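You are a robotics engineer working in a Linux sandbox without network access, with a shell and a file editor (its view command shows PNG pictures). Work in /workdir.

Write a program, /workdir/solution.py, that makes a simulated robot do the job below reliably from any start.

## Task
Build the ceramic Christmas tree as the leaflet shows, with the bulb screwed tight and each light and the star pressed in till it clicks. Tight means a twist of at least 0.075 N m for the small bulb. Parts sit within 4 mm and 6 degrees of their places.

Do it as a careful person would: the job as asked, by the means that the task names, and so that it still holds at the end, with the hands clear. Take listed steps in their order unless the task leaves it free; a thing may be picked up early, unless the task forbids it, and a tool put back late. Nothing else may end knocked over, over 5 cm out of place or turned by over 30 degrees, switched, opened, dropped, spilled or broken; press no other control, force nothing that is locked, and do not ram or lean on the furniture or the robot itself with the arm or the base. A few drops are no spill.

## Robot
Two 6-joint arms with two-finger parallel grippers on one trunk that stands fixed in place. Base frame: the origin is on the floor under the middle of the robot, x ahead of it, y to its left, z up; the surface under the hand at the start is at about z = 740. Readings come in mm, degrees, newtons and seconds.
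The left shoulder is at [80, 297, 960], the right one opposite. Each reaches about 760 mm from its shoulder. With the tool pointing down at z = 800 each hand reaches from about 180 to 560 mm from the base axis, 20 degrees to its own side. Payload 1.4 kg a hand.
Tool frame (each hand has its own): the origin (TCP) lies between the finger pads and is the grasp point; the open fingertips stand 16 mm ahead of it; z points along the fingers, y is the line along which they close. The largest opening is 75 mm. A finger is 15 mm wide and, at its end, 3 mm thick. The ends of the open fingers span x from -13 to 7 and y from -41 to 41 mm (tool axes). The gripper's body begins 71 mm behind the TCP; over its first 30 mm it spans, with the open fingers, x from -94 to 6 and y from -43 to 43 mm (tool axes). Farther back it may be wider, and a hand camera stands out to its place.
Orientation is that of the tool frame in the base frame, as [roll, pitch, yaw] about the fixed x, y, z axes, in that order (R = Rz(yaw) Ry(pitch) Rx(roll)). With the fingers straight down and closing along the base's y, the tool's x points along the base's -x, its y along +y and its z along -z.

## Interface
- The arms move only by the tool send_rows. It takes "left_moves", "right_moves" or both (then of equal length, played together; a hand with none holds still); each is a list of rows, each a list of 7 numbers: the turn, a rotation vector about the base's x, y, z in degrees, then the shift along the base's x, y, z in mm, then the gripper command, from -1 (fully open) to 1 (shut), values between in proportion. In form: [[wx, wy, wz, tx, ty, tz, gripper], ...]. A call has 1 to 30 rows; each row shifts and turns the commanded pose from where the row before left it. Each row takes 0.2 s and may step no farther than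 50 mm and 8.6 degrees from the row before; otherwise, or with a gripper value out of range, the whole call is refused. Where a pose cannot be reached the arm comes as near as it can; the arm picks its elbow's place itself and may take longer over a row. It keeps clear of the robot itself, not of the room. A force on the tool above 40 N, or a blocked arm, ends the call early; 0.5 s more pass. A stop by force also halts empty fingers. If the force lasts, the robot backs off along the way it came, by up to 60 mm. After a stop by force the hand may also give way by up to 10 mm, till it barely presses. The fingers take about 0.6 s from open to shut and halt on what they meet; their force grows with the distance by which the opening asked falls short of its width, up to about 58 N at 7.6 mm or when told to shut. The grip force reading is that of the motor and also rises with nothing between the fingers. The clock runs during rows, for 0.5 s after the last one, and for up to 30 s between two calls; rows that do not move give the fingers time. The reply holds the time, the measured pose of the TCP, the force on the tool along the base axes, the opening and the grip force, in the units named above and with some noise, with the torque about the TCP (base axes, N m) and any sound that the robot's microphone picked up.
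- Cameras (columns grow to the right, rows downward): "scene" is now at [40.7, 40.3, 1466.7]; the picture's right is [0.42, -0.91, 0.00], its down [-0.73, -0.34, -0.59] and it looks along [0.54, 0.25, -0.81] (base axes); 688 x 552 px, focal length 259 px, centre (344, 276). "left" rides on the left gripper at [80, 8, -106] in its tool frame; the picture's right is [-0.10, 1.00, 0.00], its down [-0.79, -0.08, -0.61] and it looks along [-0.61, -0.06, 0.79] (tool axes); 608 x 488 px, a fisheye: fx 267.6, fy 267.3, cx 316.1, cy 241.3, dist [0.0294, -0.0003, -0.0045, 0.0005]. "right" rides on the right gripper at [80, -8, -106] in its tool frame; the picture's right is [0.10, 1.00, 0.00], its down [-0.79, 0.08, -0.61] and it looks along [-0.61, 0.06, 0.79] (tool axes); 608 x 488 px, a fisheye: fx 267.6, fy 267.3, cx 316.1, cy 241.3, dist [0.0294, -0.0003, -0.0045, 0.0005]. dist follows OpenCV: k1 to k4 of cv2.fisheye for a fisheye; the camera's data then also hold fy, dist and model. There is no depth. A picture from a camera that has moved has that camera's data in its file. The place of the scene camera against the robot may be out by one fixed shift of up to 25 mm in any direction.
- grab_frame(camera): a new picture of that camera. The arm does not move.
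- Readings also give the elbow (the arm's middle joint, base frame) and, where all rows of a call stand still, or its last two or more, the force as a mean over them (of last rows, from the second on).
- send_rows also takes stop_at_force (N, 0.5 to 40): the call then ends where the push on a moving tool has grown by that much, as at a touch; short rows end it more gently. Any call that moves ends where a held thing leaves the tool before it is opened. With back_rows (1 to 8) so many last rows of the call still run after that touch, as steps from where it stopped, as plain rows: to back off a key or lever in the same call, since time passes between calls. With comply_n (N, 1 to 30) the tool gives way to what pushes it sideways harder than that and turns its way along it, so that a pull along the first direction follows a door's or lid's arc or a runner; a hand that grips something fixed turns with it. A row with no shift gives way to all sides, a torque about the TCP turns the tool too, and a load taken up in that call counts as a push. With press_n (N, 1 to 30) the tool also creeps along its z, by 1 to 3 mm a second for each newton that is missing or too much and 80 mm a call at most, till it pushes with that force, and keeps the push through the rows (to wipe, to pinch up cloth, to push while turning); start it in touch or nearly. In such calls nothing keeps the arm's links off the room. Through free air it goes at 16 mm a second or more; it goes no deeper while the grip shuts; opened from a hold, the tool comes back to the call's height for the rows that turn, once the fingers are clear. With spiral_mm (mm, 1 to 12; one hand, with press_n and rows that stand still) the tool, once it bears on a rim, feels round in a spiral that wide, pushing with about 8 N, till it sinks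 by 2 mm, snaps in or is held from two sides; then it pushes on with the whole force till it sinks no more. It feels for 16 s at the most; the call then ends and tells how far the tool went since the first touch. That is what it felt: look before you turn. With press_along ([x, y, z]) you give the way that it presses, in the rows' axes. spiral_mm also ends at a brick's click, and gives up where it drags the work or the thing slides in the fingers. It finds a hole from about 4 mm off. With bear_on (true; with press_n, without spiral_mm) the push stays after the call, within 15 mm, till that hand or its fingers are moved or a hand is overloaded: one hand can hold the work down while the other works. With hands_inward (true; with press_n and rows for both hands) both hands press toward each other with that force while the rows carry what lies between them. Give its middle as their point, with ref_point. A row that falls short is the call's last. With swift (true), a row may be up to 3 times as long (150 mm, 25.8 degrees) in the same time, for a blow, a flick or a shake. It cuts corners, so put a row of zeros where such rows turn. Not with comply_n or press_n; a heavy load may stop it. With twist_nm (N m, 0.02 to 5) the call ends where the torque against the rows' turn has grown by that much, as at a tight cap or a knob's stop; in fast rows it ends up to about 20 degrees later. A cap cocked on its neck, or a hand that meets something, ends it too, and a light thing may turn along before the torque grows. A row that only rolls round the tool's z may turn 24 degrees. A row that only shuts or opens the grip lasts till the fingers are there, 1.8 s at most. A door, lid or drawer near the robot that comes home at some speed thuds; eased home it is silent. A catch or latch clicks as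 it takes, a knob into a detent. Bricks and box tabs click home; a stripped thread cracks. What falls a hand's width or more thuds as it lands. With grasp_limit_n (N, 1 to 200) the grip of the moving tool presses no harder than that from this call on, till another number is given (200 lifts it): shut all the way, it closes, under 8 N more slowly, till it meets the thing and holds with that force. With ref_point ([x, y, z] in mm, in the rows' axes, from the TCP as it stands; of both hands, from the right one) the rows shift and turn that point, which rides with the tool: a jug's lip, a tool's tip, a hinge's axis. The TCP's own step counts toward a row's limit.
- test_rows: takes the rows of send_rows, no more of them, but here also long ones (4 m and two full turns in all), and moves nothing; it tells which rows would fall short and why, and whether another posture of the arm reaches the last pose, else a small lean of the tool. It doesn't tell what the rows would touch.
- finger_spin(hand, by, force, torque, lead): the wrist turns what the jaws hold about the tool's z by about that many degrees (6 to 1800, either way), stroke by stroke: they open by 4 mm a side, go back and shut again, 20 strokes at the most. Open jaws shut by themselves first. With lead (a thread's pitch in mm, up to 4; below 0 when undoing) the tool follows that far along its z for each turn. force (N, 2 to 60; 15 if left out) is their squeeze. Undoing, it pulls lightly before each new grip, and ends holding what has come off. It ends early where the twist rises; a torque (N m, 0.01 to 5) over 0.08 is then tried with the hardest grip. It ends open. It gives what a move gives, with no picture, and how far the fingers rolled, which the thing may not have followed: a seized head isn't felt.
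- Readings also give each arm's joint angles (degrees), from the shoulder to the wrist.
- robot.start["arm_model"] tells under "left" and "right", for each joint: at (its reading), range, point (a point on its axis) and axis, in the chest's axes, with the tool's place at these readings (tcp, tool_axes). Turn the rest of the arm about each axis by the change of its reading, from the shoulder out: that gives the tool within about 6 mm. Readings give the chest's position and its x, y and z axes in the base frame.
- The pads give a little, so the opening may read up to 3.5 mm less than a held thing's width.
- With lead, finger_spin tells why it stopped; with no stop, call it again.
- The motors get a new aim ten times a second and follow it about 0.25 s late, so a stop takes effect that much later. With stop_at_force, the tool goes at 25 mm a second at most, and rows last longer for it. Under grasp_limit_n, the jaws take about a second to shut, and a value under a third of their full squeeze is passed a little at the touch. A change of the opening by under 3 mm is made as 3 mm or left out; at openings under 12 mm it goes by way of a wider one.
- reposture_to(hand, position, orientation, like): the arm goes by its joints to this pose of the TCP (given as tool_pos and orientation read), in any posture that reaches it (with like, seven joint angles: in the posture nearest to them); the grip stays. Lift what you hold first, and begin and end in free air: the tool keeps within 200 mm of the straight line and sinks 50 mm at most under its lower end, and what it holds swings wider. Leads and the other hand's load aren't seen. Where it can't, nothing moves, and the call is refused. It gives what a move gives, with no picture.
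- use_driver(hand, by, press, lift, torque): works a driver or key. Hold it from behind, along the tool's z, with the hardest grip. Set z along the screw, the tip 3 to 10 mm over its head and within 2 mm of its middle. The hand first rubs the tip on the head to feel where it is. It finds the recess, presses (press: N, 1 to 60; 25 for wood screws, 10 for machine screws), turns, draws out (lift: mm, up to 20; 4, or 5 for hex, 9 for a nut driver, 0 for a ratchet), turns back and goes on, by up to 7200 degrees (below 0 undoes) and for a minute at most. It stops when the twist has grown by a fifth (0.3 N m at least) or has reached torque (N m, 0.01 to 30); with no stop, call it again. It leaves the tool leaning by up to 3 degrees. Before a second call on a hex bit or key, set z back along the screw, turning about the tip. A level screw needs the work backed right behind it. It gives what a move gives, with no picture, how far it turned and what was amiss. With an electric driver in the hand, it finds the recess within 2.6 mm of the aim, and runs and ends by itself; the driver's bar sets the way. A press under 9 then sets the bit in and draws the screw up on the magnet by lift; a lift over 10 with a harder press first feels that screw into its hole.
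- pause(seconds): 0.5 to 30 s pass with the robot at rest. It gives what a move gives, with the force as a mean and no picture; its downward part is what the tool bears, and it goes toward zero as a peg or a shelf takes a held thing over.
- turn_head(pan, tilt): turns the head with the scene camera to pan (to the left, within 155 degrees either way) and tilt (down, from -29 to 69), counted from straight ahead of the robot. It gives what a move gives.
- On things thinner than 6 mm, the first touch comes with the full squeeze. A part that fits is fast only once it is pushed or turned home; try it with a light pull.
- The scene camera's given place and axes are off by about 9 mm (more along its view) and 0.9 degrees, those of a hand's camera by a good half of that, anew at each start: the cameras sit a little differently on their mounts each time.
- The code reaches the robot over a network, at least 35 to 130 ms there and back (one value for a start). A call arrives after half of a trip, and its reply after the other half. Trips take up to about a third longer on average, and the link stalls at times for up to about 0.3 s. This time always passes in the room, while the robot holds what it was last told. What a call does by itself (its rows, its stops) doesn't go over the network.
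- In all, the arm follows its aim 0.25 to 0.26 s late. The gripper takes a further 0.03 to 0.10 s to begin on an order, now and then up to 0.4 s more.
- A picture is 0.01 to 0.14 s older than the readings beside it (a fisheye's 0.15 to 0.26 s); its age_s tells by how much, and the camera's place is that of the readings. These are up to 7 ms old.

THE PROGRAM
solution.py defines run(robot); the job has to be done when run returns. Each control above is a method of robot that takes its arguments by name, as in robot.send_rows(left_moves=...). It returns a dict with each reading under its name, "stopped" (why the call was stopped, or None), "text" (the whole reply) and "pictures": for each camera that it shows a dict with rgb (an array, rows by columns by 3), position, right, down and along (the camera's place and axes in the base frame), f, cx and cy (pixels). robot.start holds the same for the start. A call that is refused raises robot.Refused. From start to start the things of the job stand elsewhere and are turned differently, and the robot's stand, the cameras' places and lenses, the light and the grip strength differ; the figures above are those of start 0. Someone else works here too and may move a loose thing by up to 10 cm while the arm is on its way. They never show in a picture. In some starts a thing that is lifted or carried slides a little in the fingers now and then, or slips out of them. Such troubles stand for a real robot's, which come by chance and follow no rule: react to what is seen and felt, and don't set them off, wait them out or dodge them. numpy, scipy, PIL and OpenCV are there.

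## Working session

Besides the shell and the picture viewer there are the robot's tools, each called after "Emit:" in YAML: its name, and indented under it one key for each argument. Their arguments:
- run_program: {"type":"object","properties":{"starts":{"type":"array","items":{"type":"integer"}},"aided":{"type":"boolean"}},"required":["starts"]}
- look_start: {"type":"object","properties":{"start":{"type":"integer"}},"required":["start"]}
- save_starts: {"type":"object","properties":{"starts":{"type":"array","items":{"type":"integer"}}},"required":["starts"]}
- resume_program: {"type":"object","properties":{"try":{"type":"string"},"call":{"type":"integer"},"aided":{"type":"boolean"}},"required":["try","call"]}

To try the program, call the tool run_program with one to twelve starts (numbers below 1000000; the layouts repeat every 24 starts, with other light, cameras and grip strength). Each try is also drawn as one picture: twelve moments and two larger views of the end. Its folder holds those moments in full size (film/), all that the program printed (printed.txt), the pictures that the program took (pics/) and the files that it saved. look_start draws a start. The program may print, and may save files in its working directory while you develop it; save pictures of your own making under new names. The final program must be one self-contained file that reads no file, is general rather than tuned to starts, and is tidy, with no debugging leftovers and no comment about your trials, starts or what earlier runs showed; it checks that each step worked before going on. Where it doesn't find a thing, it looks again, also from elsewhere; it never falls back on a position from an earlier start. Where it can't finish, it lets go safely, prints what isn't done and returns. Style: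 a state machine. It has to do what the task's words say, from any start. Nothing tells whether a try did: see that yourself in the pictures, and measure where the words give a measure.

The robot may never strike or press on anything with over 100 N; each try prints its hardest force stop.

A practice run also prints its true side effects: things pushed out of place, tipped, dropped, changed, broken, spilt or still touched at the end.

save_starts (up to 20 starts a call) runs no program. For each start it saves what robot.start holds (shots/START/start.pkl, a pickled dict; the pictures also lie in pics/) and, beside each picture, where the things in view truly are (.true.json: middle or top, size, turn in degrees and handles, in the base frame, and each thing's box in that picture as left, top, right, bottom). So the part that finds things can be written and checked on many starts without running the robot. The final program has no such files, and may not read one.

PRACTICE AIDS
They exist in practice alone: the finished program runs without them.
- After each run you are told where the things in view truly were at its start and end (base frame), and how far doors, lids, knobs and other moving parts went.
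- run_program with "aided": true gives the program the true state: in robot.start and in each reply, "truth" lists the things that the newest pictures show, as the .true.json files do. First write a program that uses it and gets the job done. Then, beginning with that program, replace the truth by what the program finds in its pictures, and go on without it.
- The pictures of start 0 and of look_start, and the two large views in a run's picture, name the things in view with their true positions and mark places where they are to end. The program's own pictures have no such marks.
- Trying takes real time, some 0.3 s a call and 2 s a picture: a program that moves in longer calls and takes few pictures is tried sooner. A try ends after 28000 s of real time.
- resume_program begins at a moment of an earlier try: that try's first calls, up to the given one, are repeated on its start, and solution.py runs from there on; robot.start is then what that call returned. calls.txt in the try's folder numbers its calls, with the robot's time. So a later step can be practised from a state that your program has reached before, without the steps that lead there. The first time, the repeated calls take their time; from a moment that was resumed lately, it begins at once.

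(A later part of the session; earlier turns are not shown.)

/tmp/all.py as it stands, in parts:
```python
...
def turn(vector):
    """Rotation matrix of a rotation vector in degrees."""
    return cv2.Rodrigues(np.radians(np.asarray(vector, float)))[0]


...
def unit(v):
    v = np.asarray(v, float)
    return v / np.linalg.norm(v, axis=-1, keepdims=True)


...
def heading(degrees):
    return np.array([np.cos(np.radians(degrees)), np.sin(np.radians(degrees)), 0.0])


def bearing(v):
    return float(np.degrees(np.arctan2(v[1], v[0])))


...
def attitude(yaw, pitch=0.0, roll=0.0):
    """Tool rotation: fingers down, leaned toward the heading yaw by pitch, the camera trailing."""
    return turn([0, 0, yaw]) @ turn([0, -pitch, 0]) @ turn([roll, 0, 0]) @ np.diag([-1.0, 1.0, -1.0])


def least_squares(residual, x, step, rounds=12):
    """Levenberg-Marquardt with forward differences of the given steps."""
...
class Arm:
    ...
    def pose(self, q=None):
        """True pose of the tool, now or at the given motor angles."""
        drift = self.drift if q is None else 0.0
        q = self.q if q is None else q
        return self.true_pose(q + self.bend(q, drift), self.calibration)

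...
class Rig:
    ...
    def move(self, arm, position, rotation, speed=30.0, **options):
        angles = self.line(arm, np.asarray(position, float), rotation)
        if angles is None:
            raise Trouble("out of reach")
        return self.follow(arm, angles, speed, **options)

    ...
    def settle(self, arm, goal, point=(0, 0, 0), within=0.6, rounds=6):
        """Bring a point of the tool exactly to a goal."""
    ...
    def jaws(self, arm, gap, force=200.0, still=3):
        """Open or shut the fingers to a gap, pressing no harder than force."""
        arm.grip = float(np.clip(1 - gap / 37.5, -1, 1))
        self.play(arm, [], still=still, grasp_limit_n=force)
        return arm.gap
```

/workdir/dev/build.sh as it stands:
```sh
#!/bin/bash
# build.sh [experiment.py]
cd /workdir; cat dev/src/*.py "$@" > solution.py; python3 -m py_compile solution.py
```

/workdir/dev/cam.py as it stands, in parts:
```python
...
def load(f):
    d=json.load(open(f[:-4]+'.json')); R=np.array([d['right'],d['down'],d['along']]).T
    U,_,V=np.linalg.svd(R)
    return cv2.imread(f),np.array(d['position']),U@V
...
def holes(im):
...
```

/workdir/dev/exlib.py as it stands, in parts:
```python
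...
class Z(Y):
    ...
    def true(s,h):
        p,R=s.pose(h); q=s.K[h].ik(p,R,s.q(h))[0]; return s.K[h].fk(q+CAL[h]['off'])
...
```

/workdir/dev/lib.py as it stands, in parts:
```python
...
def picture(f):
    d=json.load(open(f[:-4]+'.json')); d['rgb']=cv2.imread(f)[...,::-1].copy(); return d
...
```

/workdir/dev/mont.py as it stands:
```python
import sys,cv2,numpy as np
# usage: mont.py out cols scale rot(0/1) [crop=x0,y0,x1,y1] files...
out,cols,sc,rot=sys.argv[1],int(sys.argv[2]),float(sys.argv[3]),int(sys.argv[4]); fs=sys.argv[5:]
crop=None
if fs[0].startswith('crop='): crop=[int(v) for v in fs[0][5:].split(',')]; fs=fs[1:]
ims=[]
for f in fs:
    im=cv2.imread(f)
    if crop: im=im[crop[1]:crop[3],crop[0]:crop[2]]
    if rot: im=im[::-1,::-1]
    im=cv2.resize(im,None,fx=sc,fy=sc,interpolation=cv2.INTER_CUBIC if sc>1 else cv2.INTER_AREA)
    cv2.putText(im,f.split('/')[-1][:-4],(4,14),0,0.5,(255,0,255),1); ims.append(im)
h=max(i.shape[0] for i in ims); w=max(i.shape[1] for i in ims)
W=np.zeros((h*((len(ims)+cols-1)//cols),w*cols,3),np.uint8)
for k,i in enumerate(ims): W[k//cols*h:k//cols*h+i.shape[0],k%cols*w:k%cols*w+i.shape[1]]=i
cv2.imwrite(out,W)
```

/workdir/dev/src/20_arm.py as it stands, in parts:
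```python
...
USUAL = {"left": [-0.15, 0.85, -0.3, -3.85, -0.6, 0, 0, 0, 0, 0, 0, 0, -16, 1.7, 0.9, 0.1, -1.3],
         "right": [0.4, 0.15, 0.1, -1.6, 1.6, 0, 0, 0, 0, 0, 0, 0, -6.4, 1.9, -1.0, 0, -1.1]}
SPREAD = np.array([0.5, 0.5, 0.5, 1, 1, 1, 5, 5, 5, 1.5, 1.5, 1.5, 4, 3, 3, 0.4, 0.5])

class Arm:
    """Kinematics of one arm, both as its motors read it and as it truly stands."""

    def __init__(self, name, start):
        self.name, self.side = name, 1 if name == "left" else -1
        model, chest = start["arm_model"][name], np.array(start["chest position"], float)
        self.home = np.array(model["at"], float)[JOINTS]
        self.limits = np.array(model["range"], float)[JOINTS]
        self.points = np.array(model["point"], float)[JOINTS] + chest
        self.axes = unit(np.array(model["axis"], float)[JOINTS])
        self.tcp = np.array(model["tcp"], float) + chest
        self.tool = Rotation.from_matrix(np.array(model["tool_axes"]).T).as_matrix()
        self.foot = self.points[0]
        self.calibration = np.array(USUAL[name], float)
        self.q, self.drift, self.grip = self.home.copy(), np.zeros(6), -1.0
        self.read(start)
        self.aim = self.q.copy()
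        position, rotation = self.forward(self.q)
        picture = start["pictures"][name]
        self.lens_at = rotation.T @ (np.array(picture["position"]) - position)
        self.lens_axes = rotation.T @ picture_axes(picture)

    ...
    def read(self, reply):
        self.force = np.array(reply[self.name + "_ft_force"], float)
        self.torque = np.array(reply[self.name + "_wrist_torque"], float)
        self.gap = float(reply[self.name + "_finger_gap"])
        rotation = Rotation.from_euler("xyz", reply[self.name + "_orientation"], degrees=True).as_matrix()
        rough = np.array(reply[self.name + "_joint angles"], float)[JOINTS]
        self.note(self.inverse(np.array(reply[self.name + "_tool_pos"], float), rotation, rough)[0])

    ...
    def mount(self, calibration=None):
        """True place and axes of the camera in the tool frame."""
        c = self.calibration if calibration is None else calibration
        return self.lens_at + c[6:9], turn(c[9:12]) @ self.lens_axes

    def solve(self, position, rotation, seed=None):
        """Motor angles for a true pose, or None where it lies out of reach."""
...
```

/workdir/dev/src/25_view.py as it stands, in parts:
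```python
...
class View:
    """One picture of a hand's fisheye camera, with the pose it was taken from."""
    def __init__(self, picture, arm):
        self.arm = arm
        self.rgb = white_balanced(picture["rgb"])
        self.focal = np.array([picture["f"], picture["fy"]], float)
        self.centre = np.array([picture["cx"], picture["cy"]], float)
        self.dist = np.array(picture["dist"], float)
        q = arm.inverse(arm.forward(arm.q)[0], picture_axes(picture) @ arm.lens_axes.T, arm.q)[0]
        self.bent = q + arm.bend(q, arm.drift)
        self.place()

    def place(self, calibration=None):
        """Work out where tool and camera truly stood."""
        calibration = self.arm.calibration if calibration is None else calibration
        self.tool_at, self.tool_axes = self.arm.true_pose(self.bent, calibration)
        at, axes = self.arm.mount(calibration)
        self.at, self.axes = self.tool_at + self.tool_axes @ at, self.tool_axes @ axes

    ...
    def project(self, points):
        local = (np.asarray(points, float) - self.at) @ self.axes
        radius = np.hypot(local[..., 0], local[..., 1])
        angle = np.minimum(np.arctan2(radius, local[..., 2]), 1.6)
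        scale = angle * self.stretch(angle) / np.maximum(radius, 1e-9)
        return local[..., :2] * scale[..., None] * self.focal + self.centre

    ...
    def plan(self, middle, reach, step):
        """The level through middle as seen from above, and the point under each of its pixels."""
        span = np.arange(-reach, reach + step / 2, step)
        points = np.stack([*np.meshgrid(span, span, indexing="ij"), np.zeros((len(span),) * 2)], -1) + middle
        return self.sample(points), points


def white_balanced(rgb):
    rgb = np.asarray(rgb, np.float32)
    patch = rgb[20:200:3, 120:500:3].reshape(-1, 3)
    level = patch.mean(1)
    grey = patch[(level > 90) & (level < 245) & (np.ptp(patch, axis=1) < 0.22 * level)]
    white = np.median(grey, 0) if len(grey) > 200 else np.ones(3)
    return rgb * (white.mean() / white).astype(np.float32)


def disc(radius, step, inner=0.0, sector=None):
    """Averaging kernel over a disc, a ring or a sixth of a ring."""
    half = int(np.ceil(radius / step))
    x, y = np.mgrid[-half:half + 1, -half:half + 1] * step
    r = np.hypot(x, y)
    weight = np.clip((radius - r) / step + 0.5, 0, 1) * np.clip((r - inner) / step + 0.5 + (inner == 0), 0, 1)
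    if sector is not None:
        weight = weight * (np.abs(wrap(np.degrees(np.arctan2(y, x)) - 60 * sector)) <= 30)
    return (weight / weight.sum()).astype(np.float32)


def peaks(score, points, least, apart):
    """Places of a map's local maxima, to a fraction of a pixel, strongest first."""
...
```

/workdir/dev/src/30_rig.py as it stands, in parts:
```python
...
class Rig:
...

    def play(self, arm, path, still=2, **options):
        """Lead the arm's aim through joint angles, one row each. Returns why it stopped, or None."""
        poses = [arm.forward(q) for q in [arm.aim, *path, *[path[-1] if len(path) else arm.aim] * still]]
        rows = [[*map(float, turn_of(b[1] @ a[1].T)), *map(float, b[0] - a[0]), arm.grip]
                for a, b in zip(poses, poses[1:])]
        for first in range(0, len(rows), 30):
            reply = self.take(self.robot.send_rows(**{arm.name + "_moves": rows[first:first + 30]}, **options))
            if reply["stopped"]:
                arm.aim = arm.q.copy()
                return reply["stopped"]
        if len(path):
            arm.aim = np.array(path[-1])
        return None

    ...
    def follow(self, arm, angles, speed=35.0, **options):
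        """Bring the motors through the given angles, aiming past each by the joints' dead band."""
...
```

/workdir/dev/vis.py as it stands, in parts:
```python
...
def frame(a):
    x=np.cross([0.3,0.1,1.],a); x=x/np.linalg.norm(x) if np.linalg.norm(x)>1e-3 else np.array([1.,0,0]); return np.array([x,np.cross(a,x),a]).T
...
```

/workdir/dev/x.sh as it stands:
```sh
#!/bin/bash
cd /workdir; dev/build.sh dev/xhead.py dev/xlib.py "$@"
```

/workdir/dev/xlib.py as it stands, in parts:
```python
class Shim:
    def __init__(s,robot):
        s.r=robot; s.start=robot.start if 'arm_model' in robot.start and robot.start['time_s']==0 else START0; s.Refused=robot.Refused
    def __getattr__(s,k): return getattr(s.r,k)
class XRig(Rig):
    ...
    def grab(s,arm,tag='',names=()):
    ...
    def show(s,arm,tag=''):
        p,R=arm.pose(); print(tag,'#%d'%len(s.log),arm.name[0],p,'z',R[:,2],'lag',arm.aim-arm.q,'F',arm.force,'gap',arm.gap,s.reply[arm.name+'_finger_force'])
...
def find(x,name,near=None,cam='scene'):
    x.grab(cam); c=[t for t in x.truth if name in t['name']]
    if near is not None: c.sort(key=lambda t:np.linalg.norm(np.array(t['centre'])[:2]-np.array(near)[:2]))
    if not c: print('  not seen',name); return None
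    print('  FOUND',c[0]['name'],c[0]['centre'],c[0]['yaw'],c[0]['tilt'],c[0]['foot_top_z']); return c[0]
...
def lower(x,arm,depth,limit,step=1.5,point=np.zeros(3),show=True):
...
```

View /tmp/m.png

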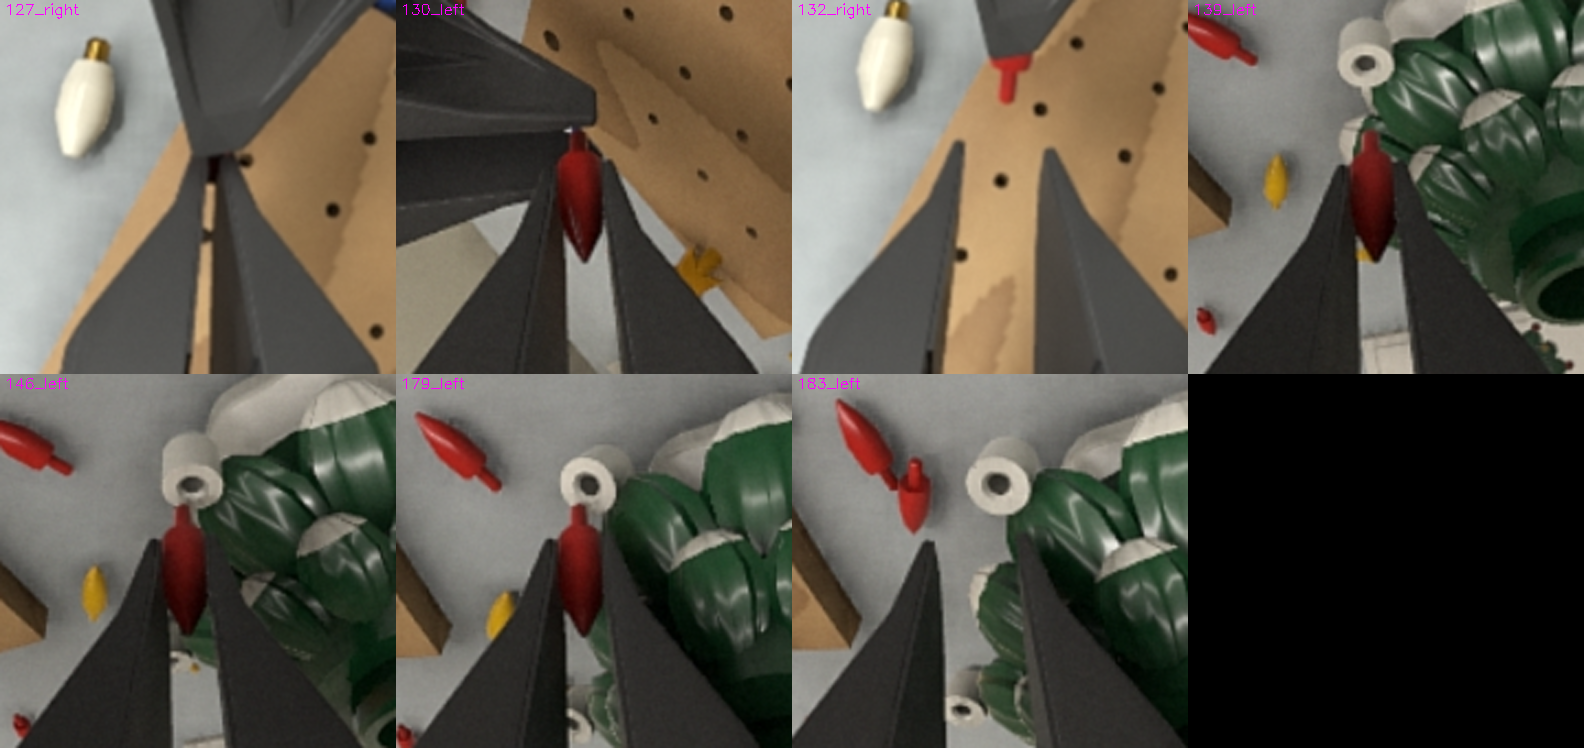

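```bash
cd /workdir
cat > dev/ex/e7.py <<'E'
GRIPS=(1,-1)
def experiment(x,L,R):
    foot=np.array([12.21,-1.33,79.06])
    lower(x,L,10,22,1.5,foot); find(x,'large',cam='left')
    p,Rm=L.pose(); x.move(L,p+[0,0,25],Rm,5); x.show(L,'pull'); find(x,'large',cam='left'); find(x,'base')
    x.move(L,p+[0,0,70],Rm,15); A=attitude(20,10)
    x.move(L,np.array([435,441,800.])-A@foot,A); x.move(L,np.array([435,441,745.])-A@foot,A,10); lower(x,L,10,6,2,foot,False); x.jaws(L,75)
    p,Rm=L.pose(); x.move(L,p+[0,0,50],Rm)
    A=attitude(-8,10); g=np.array([0,0,10.]); G=np.array([464,243,782.])
    x.move(L,G+[0,0,70]-A@g,A); x.move(L,G-A@g,A,15); x.settle(L,G,g); x.jaws(L,0); x.show(L,'base gripped')
    x.move(L,G+[0,0,30]-A@g,A,15); x.show(L,'base up'); find(x,'base',cam='left')
    G=np.array([290,340,782.]); x.move(L,G+[0,0,30]-A@g,A,15); x.move(L,G+[0,0,5]-A@g,A,15); lower(x,L,10,8,2,g,False); x.jaws(L,75);x.move(L,G+[0,0,90]-A@g,A,15); find(x,'base',cam='left')
E
dev/x.sh dev/ex/e7.py; python3 - <<'E'
import json,glob,numpy as np
for i in range(24):
    T={}
    for f in glob.glob(f'/workdir/shots/{i}/pics/*.true.json'):
        for t in json.load(open(f))['things']: T.setdefault(t['name'],t)
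    b=T['tree base']['centre']; print(i,b[:2],'R %.0f L %.0f'%(np.hypot(b[0]-60,b[1]+300),np.hypot(b[0]-60,b[1]-300)),[T[k]['centre'][:2] for k in ('large tree tier','middle tree tier','small tree tier','small bulb') if k in T])
E
```

```text
0 [464.0, 243.0] R 677 L 408 [[435.0, 441.0], [317.0, 671.0], [595.0, 642.0], [274.0, -16.0]]
1 [463.0, 249.0] R 681 L 406 [[575.0, 447.0], [379.0, 657.0], [622.0, 638.0], [328.0, 140.0]]
2 [592.0, 217.0] R 742 L 538 [[564.0, 472.0], [376.0, 618.0], [687.0, 726.0], [301.0, -50.0]]
3 [482.0, 148.0] R 615 L 449 [[556.0, 368.0], [456.0, 617.0], [670.0, 590.0], [293.0, -102.0]]
4 [491.0, 341.0] R 772 L 433 [[476.0, 560.0], [326.0, 769.0], [525.0, 795.0], [302.0, -168.0]]
5 [450.0, 200.0] R 634 L 403 [[449.0, 424.0], [353.0, 595.0], [667.0, 548.0], [292.0, -142.0]]
6 [500.0, 250.0] R 704 L 443 [[498.0, 471.0], [396.0, 727.0], [577.0, 694.0], [445.0, 116.0]]
7 [451.0, 162.0] R 605 L 415 [[442.0, 431.0], [339.0, 672.0], [550.0, 633.0], [526.0, -178.0]]
8 [572.0, 138.0] R 674 L 537 [[474.0, 408.0], [385.0, 588.0], [729.0, 563.0], [309.0, -131.0]]
9 [494.0, 106.0] R 594 L 475 [[520.0, 315.0], [426.0, 439.0], [675.0, 534.0], [665.0, -305.0]]
10 [398.0, 202.0] R 605 L 352 [[449.0, 450.0], [334.0, 543.0], [676.0, 687.0], [287.0, 84.0]]
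11 [412.0, 139.0] R 563 L 387 [[482.0, 360.0], [337.0, 530.0], [529.0, 586.0], [532.0, -179.0]]
12 [539.0, 193.0] R 687 L 491 [[518.0, 399.0], [431.0, 566.0], [627.0, 640.0], [397.0, -216.0]]
13 [516.0, 288.0] R 744 L 456 [[584.0, 467.0], [357.0, 680.0], [543.0, 719.0], [516.0, 140.0]]
14 [437.0, 229.0] R 650 L 384 [[530.0, 476.0], [434.0, 659.0], [666.0, 704.0], [307.0, -158.0]]
15 [550.0, 150.0] R 665 L 512 [[485.0, 375.0], [485.0, 569.0], [658.0, 647.0], [355.0, -217.0]]
16 [443.0, 216.0] R 643 L 392 [[543.0, 409.0], [333.0, 685.0], [558.0, 602.0], [250.0, -96.0]]
17 [480.0, 290.0] R 724 L 420 [[454.0, 522.0], [405.0, 735.0], [657.0, 721.0], [283.0, -55.0]]
18 [457.0, 144.0] R 596 L 427 [[470.0, 365.0], [345.0, 623.0], [667.0, 642.0], [264.0, -142.0]]
19 [470.0, 94.0] R 569 L 459 [[525.0, 322.0], [431.0, 562.0], [686.0, 554.0], [301.0, -82.0]]
20 [450.0, 200.0] R 634 L 403 [[403.0, 412.0], [293.0, 669.0], [462.0, 624.0], [651.0, -60.0]]
21 [495.0, 89.0] R 584 L 483 [[525.0, 339.0], [399.0, 507.0], [597.0, 527.0], [531.0, -264.0]]
22 [546.0, 315.0] R 784 L 486 [[609.0, 516.0], [457.0, 784.0], [628.0, 776.0], [461.0, 170.0]]
23 [499.0, 110.0] R 601 L 478 [[444.0, 335.0], [402.0, 622.0], [659.0, 491.0], [324.0, -253.0]]
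```

Emit:
resume_program:
  try: "011_start0"
  call: 38
  aided: true

```text
start 0: the program ran to its end; ended at 98 s after 42 calls; force stops 0; side effects: none; picture: runs/014_start0/film.png
truly, at the start (base frame, mm): tree base middle [464.0, 243.0, 763.0], turned -87.0 degrees; large tree tier middle [435.0, 441.0, 776.0], turned -180.0 degrees; middle tree tier middle [317.0, 671.0, 773.0], turned 151.0 degrees; small tree tier middle [595.0, 642.0, 781.0], turned -55.0 degrees; small bulb middle [274.0, -16.0, 751.0], turned -138.0 degrees; red peg light middle [292.0, -171.0, 746.0], turned -46.0 degrees; red peg light middle [588.0, -11.0, 746.0], turned -21.0 degrees; red peg light middle [282.0, 133.0, 746.0], turned -61.0 degrees; red peg light middle [391.0, 132.0, 746.0], turned -155.0 degrees; red peg light middle [507.0, -215.0, 746.0], turned 58.0 degrees; yellow peg light middle [264.0, 220.0, 746.0], turned -22.0 degrees; yellow peg light middle [577.0, 218.0, 746.0], turned -156.0 degrees; yellow peg light middle [478.0, 112.0, 746.0], turned 149.0 degrees; yellow peg light middle [368.0, -179.0, 746.0], turned 52.0 degrees; yellow peg light middle [543.0, 124.0, 746.0], turned -164.0 degrees; blue peg light middle [340.0, 228.0, 746.0], turned -150.0 degrees
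truly, at the end (base frame, mm): tree base middle [283.0, 339.0, 763.0], turned -86.0 degrees; large tree tier middle [439.0, 442.0, 776.0], turned -178.0 degrees; middle tree tier middle [317.0, 671.0, 773.0], turned 151.0 degrees; small tree tier middle [595.0, 642.0, 781.0], turned -55.0 degrees; small bulb middle [274.0, -16.0, 751.0], turned -138.0 degrees; red peg light middle [292.0, -171.0, 746.0], turned -46.0 degrees; red peg light middle [588.0, -11.0, 746.0], turned -21.0 degrees; red peg light middle [282.0, 133.0, 746.0], turned -61.0 degrees; red peg light middle [391.0, 132.0, 746.0], turned -155.0 degrees; red peg light middle [507.0, -215.0, 746.0], turned 58.0 degrees; yellow peg light middle [264.0, 220.0, 746.0], turned -22.0 degrees; yellow peg light middle [577.0, 218.0, 746.0], turned -156.0 degrees; yellow peg light middle [478.0, 112.0, 746.0], turned 149.0 degrees; yellow peg light middle [368.0, -179.0, 746.0], turned 52.0 degrees; yellow peg light middle [543.0, 124.0, 746.0], turned -164.0 degrees; blue peg light middle [340.0, 228.0, 746.0], turned -150.0 degrees
   low [460.6  241.98 771.71] F [-1.   1.1 10.3]
   low [460.69 242.62 771.22] F [-1.6  0.9 13. ]
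   low [460.8  242.31 770.94] F [-3.4  0.9 14.4]
   low [460.28 242.59 770.53] F [-2.4  0.7 17.7]
   low [460.15 242.92 770.3 ] F [-1.9  1.  20.1]
   low [459.82 242.56 770.34] F [-1.5  1.6 21.7]
   low [459.45 242.49 769.99] F [-2.1  0.9 27.5]
   low [459.17 242.44 769.73] F [-3.1  0.3 27.3]
   low [458.66 243.02 768.96] F [-2.8  0.9 27.9]
   low [457.71 242.58 767.76] F [-2.7  1.5 28.5]
   low [457.12 242.79 766.54] F [-2.7  0.8 29.6]
   low [455.92 242.99 765.26] F [-3.2  0.7 29.8]
   low [455.39 243.34 765.03] F [-3.7  1.5 30.1]
  FOUND large tree tier [465.0, 242.0, 811.0] 152.0 0 [775.0, 847.0]
pull #15 l [465.54 244.34 861.82] z [ 0.06 -0.01 -1.  ] lag [ 0.14 -0.85 -0.73  1.86  0.01  0.21] F [-1.3 -0.4 -5.5] gap 48.7 56.8
  FOUND large tree tier [466.0, 242.0, 819.0] 153.0 0 [783.0, 855.0]
  FOUND tree base [464.0, 243.0, 763.0] -87.0 0 [740.0, 787.0]
base gripped #34 l [462.84 242.67 791.5 ] z [ 0.18 -0.02 -0.98] lag [ 0.2  -0.39 -0.19  0.01 -0.21  0.68] F [1.5 2.4 7.2] gap 52.6 57.7
base up #35 l [461.23 244.23 809.71] z [ 0.16 -0.02 -0.99] lag [ 0.1  -1.48 -0.86  1.93 -0.09  0.46] F [  0.5   0.4 -10.3] gap 52.6 58.2
  FOUND tree base [460.0, 243.0, 779.0] -86.0 1 [754.0, 804.0]
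  FOUND tree base [283.0, 339.0, 763.0] -86.0 0 [740.0, 787.0]
```

```bash
cd /workdir
cat dev/calib1.py | head -60; cat dev/calib5.py; grep -n "def run" -A40 runs/006_start0/solution.py | head -60
```

```text
import sys; sys.path.insert(0,'dev')
from cam import *; from kin import *; from exlib import *
import glob
from scipy.optimize import least_squares
np.set_printoptions(precision=2,suppress=True,linewidth=170)
def grid(a=38,b=33.3,bx=2.5):
    G=[(i*a,-j*b) for i in range(3) for j in range(6-i)]+[(bx*a,-5*b)]
    return np.array(G,float)
def gather(run,st):
    log=pickle.load(open(run+'/log.pkl','rb')); fs=sorted(glob.glob(run+'/pics/*t.png'))[2:]
    grabs=[(i,l) for i,l in enumerate(log) if l[0]=='grab']; out=[]
    Ks={h:Kin(st,h) for h in ('left','right')}
    for f,(i,l) in zip(fs,grabs):
        h='left' if 'left' in f else 'right'
        im,p,R=load(f); u=holes(im)
        if len(u)<10: continue
        r=log[i-1][1]; q=np.array(r[h+'_joint angles'])[J]; qp=np.array(log[i-3][1][h+'_joint angles'])[J] if log[i-3][0]=='send' else q
        P=plane(u,p,R,758)[:,:2]; G=grid()+[337,57]
        best=None
        for a in P:
            for g in G[[7,8,12]]:
                Q=P+g-a
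                for it in range(4):
                    dd=np.linalg.norm(Q[:,None]-G,axis=2); j=dd.argmin(1); m=dd.min(1)<(14 if it<2 else 6)
                    if m.sum()<6: break
                    A=np.linalg.lstsq(np.c_[P[m],np.ones(m.sum())],G[j[m]],rcond=None)[0]; Q=np.c_[P,np.ones(len(P))]@A
                else:
                    sc=m.sum()-0.02*np.linalg.norm((Q-P).mean(0))-3*np.abs(A[:2]-np.eye(2)).max()
                    if best is None or sc>best[0]: best=(sc,j[m],m)
        if best is None or best[2].sum()<11: continue
        out.append(dict(f=f,h=h,p=p,R=R,u=u[best[2]],j=best[1],q=q,qp=qp,pm=np.array(r[h+'_tool_pos']),Rm=rpy(r[h+'_orientation'])))
    return out,Ks
def pnp(o,X):
    def res(x): return (proj((X[o['j']]-o['p']-x[:3])@(rv(x[3:])@o['R']))-o['u']).ravel()
    s=least_squares(res,np.zeros(6)); return s.x,s.fun
if __name__=='__main__':
    for s in (0,24):
        st=pickle.load(open('shots/0/start.pkl','rb'))
        O,Ks=gather(f'runs/006_start{s}',st)
        def tot(x): return np.concatenate([pnp(o,np.c_[grid(x[0],33.3,x[1])+[337,57],np.full(16,758)])[1] for o in O[::3]])
        x=least_squares(tot,[38,2.5],diff_step=1e-3,loss='soft_l1',f_scale=0.3).x; print(x,len(O))
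        X=np.c_[grid(x[0],33.3,x[1])+[337,57],np.full(16,758)]
        for o in O[::3]:
            d,r=pnp(o,X); print(o['h'],len(o['j']),d,r.std().round(2),o['q'].round(0))
        pickle.dump(O,open(f'/tmp/O{s}.pkl','wb'))
import sys; sys.path.insert(0,'dev')
from calib2 import *
def tw(a,pt,c): return np.r_[np.cross(a,c-pt)*np.pi/180,a]
def cols(o):
    K=Ks[o['h']]; p,R,P,A=K.chain(o['qr']); c=o['p']; C={}
    for i in range(6):
        t=tw(A[i],P[i],c); C[f'off{i}']=t; C[f'dir{i}']=t*o['dir'][i]; C[f'tau{i}']=t*o['tau'][i]; C[f'q{i}']=t*o['qr'][i]/57
        C[f'sin{i}']=t*np.sin(np.radians(o['qr'][i])); C[f'cos{i}']=t*np.cos(np.radians(o['qr'][i])); C[f'sgn{i}']=t*np.tanh(o['tau'][i]/0.03)
        C[f'sin2{i}']=t*np.sin(np.radians(2*o['qr'][i])); C[f'cos2{i}']=t*np.cos(np.radians(2*o['qr'][i]))
    for k in range(3):
        e=np.eye(3)[k]; C[f'mt{k}']=np.r_[R@e,0,0,0]; C[f'mr{k}']=tw(R@e,c,c); C[f'bt{k}']=np.r_[e,0,0,0]; C[f'br{k}']=tw(e,P[0],c)
    for i in range(5):
        Rl=np.eye(3)
        for j in range(i+1): Rl=Rl@rod(K.ax[j],np.radians(o['qr'][j]-[0,0,90,90,90,0][j]))
        Rl=np.eye(3); A0=K.chain([0,0,90,90,90,0])[3]
        for j in range(i+1): Rl=Rl@rod(A0[j],np.radians(o['qr'][j]-[0,0,90,90,90,0][j]))
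        for k in range(3): C[f'l{i}t{k}']=np.r_[Rl[:,k],0,0,0]; C[f'l{i}r{k}']=tw(Rl[:,k],P[i+1],c)
    return C
def solve(O,names):
    W=np.array([1,1,1,5,5,5.]); A=np.vstack([np.array([o['C'][n] for n in names]).T*W[:,None] for o in O]); b=np.concatenate([o['y']*W for o in O])
    x=np.linalg.solve(A.T@A+1e-2*np.eye(len(names)),A.T@b); r=(b-A@x); return x,r.std(),(r.reshape(-1,6)/W).std(0)
if __name__=='__main__':
    D=[]
    for s in (0,24):
        O=pickle.load(open(f'/tmp/OP{s}.pkl','rb'))
        for o in O: o['C']=cols(o)
        D+=[[o for o in O if o['h']==h] for h in ('left','right')]
    names=[f'off{i}' for i in range(6)]+[f'm{a}{k}' for a in 'tr' for k in range(3)]
    alln=list(D[0][0]['C'])
    for it in range(13):
        print(names[-1],[round(solve(d,names)[1],2) for d in D])
        sc={n:sum(solve(d,names+[n])[1]**2 for d in D) for n in alln if n not in names}; top=sorted(sc,key=sc.get)[:3]; print('    ',[(t,round(sc[t],2)) for t in top]); names.append(top[0])
    X=np.array([solve(d,names)[0] for d in D]).T
    for n,x in zip(names,X): print(n,x)
    for d in D: print(solve(d,names)[2])
80:def run(robot):
81-    x=Y(robot); rng=np.random.default_rng(1)
82-    # friction steps
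83-    h='left'; p=np.array([400,250,900.]); R=tool(0,30)
84-    x.to(h,p,R)
85-    for ax in range(3):
86-        for sg,n in ((1,8),(-1,16),(1,8)):
87-            for i in range(n):
88-                p=p+np.eye(3)[ax]*sg*1.5; x.to(h,p,R,still=1,quiet=True)
89-    for i in range(4): x.to(h,p,R,still=4)
90-    # leaflet
91-    x.to(h,[600,200,900],tool(0,60)); x.grab(h)
92-    x.to(h,[660,200,890],tool(0,62)); x.grab(h)
93-    x.to(h,[660,300,900],tool(0,62)); x.grab(h)
94-    x.to(h,[400,400,1000],tool(0,30))
95-    for h,park in (('right',[300,-350,1000]),('left',[400,400,1000])):
96-        n=0
97-        while n<30:
98-            yaw=(35 if h=='right' else -40)+rng.uniform(-70,70); R=tool(yaw,rng.uniform(-15,55),rng.uniform(-25,25))
99-            look=R@np.array([-0.2,0,1]); look/=np.linalg.norm(look)
100-            cam=np.array([400,0,760])+rng.normal(size=3)*[30,30,0]-look*rng.uniform(190,300)
101-            p=cam-R@np.array([80,0,-106])
102-            if p[2]<850 or cam[2]<880 or not x.ok(h,p,R): continue
103-            p0=x.cmd[h][0]
104-            x.to(h,p,R,still=3); x.grab(h); n+=1
105-        x.to(h,park,tool(0,20))
106-    x.save()
```

```bash
cd /workdir && python3 dev/mont.py /tmp/m.png 4 0.62 0 $(for i in 1 2 4 6 9 11 13 15 17 19 22 23; do cp shots/$i/pics/000_scene.png /tmp/s$i.png; echo /tmp/s$i.png; done)
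```

```text
(no output)
```

View /tmp/m.png

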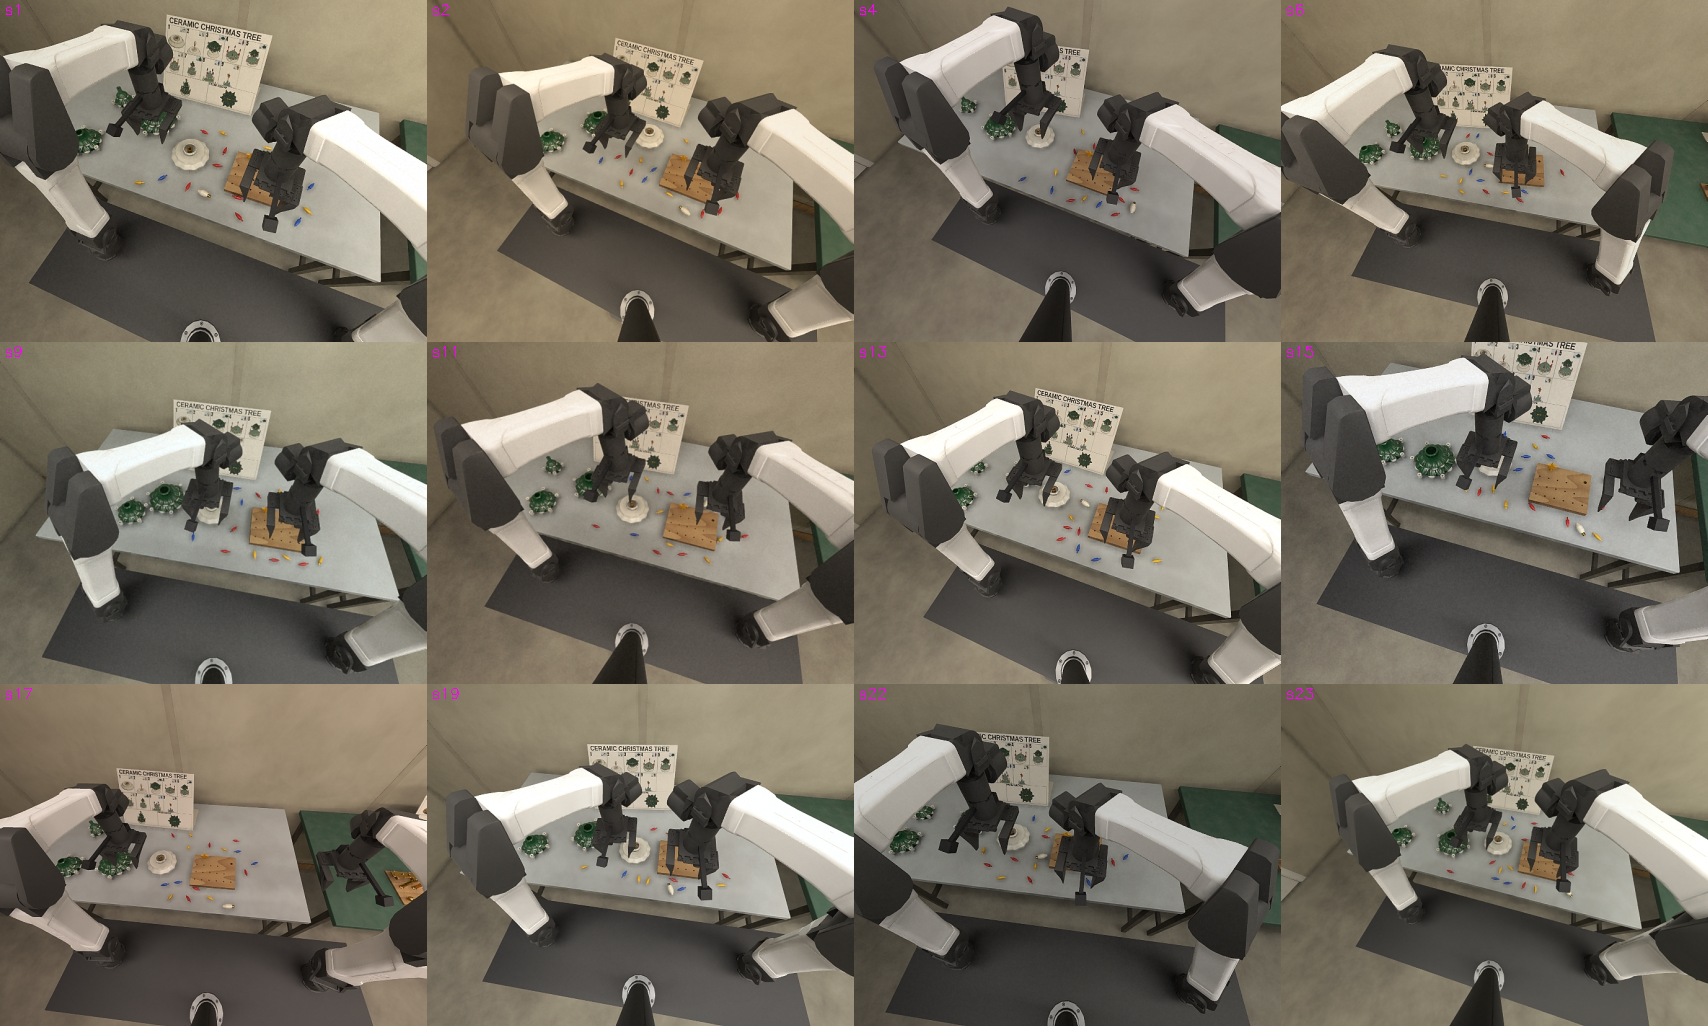

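```bash
cd /workdir && python3 - <<'E'
p='/workdir/dev/src/20_arm.py'; s=open(p).read()
a=s.index("USUAL = "); b=s.index("class Arm")
s=s[:a]+'''SPREAD = np.array([2.5, 2.5, 2.5, 2.5, 2.5, 2.5, 6, 6, 6, 1.5, 1.5, 1.5, 10, 10, 5, 1, 1])


'''+s[b:]
s=s.replace("self.calibration = np.array(USUAL[name], float)","self.calibration, self.gains = np.zeros(17), None")
open(p,'w').write(s)
p='/workdir/dev/src/25_view.py'; s=open(p).read()
s=s.replace('''        self.rgb = white_balanced(picture["rgb"])
''','''        if arm.gains is None:
            arm.gains = white_balance(picture["rgb"])
        self.rgb = np.asarray(picture["rgb"], np.float32) * arm.gains
''')
a=s.index("def white_balanced"); b=s.index("def disc(")
s=s[:a]+'''def white_balance(rgb):
    """Gains that make the table, which fills most of the picture, a neutral grey."""
    patch = np.asarray(rgb, np.float32)[20:200:3, 120:500:3].reshape(-1, 3)
    level = patch.mean(1)
    grey = patch[(level > 90) & (level < 245) & (np.ptp(patch, axis=1) < 0.3 * level)]
    white = np.median(grey, 0) if len(grey) > 200 else np.ones(3)
    return (white.mean() / white).astype(np.float32)


'''+s[b:]
open(p,'w').write(s)
p='/workdir/dev/src/30_rig.py'; s=open(p).read()
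s=s.replace('''    def play(self''','''    def look(self, arm):
        return View(self.robot.grab_frame(camera=arm.name)["pictures"][arm.name], arm)

    def play(self''',1)
open(p,'w').write(s)
E
cat > dev/src/40_calibrate.py <<'E'


# ---------------------------------------------------------------- calibration

BOARD_TOP = 758.4
BOARD_HOLES = np.array([(40.0 * i, -34.0 * j, 0.0) for i in range(3) for j in range(6 - i)])
BOARD_MIDDLE = np.array([45.0, -70.0, 0.0])


def on_board(board, points):
    """Points given from the board's first hole, in the base frame. A board is x, y and its turn."""
    return np.asarray(points, float) @ turn([0, 0, board[2]]).T + [board[0], board[1], BOARD_TOP]


def dark_holes(view, middle, reach):
    """Middles of the small dark holes in wood, level with the board's top."""
    rgb, points = view.plan(np.r_[middle[:2], BOARD_TOP], reach, 1.0)
    ring = np.array([cv2.filter2D(rgb, -1, disc(8.0, 1.0, 5.0, k)) for k in range(6)]) + 1
    red, green, blue = np.moveaxis(ring, -1, 0)
    wood = ((red > 1.4 * blue) & (red < 3.6 * blue) & (red > 1.08 * green) & (red < 1.7 * green)).all(0)
    wood &= red.min(0) > 0.72 * red.max(0)
    score = 1 - cv2.filter2D(rgb[..., 0], -1, disc(2.8, 1.0)) / red.mean(0)
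    return peaks(np.where(cv2.dilate(wood.astype(np.uint8), np.ones((3, 3))) > 0, score, 0), points, 0.22, 11)


def match_board(holes):
    """Which of the board's holes these are: their places, their numbers and the board. Or None."""
    best, flat = None, holes[:, :2] @ [1, 1j]
    grid = BOARD_HOLES[:, :2] @ [1, 1j]
    for a in flat:
        for b in flat:
            scale = (b - a) / (grid[2] - grid[0])
            if not 0.82 < abs(scale) < 1.2 or abs(np.angle(scale, deg=True)) > 60:
                continue
            for origin in grid[[0, 1, 6, 7, 11]]:
                local = (flat - a) / scale + origin
                for limit in (11, 7, 3):
                    distance = np.abs(local[:, None] - grid)
                    number, near = distance.argmin(1), distance.min(1) < limit
                    if near.sum() < 10:
                        break
                    terms = np.c_[flat.real, flat.imag, np.ones(len(flat))]
                    local = terms @ np.linalg.lstsq(terms[near], grid[number[near]], rcond=None)[0]
                else:
                    if best is None or near.sum() > best[0].sum():
                        best = near, number
    if best is None:
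        return None
    near, number = best
    seen, known = flat[near], grid[number[near]]
    angle = np.angle(np.sum((seen - seen.mean()) * np.conj(known - known.mean())))
    origin = seen.mean() - known.mean() * np.exp(1j * angle)
    return holes[near], number[near], np.array([origin.real, origin.imag, np.degrees(angle)])


def adjust(arms, sightings, board):
    """Fit the board and the arms' calibrations to sightings of the holes. Returns the board and the misfit."""
    def residual(x):
        calibrations = {arm: x[3 + 17 * k:20 + 17 * k] for k, arm in enumerate(arms)}
        parts = [c / SPREAD for c in calibrations.values()]
        for view, pixels, numbers in sightings:
            view.place(calibrations[view.arm])
            miss = (view.project(on_board(x[:3], BOARD_HOLES[numbers])) - pixels).ravel()
            parts.append(miss / (1 + miss ** 2 / 4) ** 0.25)
        return np.concatenate(parts)

    start = np.concatenate([board, *[arm.calibration for arm in arms]])
    x, r = least_squares(residual, start, np.concatenate([[0.1, 0.1, 0.03], *[SPREAD / 100] * len(arms)]), 25)
    for k, arm in enumerate(arms):
        arm.calibration = x[3 + 17 * k:20 + 17 * k]
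    for view, _, _ in sightings:
        view.place()
    return x[:3], r[17 * len(arms):].std()


def viewpoints(arm, target, count):
    """Motor angles, as unlike each other as may be, from which the camera sees the target."""
    random, found = np.random.default_rng(0), []
    for _ in range(250):
        yaw = bearing(target - arm.foot) + random.uniform(-85, 85)
        rotation = attitude(yaw, random.uniform(-15, 50), random.uniform(-25, 25))
        camera = target - unit(rotation @ [-0.22, 0, 1]) * random.uniform(200, 300)
        position = camera - rotation @ arm.mount()[0]
        if min(position[2], camera[2]) > 885 and position[0] < 560:
            q = arm.solve(position, rotation, arm.home)
            if q is not None and q[3] > -50:
                found.append(q)
    chosen = found[:1]
    while len(chosen) < min(count, len(found)):
        chosen.append(max(found, key=lambda q: min(np.linalg.norm((q - c) * [2, 1, 1, 1, 1, 0.5]) for c in chosen)))
    return sorted(chosen, key=lambda q: q[0])
E
cat > dev/ex/e8.py <<'E'
def experiment(x,L,R):
    import time
    for a in x.arms: a.calibration=np.zeros(17)
    def post(arm,yaw,r=300,z=1000,pitch=15):
        x.follow(arm,[arm.solve(np.r_[arm.foot[:2],z]+r*heading(yaw),attitude(yaw,pitch),arm.home)],45,still=3)
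    def look(arm): return View(x.grab(arm),arm)
    board=None; S=[]
    post(R,-10); post(L,10)
    for arm,yaws in ((R,(0,42)),(L,(50,10,-38))):
        for y in yaws:
            post(arm,y); v=look(arm)
        h=dark_holes(v,np.array([450,0,0]),260); m=match_board(h); print(arm.name,len(h),m and (len(m[0]),m[2]))
        if m is None: post(arm,10*arm.side); continue
        S.append((v,v.project(m[0]),m[1])); board=m[2] if board is None else board
        x.jaws(arm,20); look(arm); x.jaws(arm,75)
        T=on_board(m[2],BOARD_MIDDLE)
        for q in viewpoints(arm,T,9):
            x.follow(arm,[q],45,still=3); v=look(arm); h=dark_holes(v,T,150); m=match_board(h); print(len(h),m and len(m[0]),end='; ')
            if m: S.append((v,v.project(m[0]),m[1]))
        post(arm,10*arm.side)
    t=time.time(); board,e=adjust(x.arms,S,board); print('board',board,e,time.time()-t); print(L.calibration); print(R.calibration)
    x.log.append(dict(cal={a.name:a.calibration for a in x.arms},board=board))
    for arm,yaws in ((R,(-25,10,45)),(L,(-35,0,35))):
        for y in yaws:
            post(arm,y,420,950,25); v=look(arm)
        post(arm,10*arm.side)
E
sed -i "s/s.start=robot.start if 'arm_model' in robot.start and robot.start\['time_s'\]==0 else START0/s.start=robot.start if 'arm_model' in robot.start and robot.start['time_s']<0.5 else START0/" dev/xlib.py
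dev/x.sh dev/ex/e8.py
```

```text
(no output)
```

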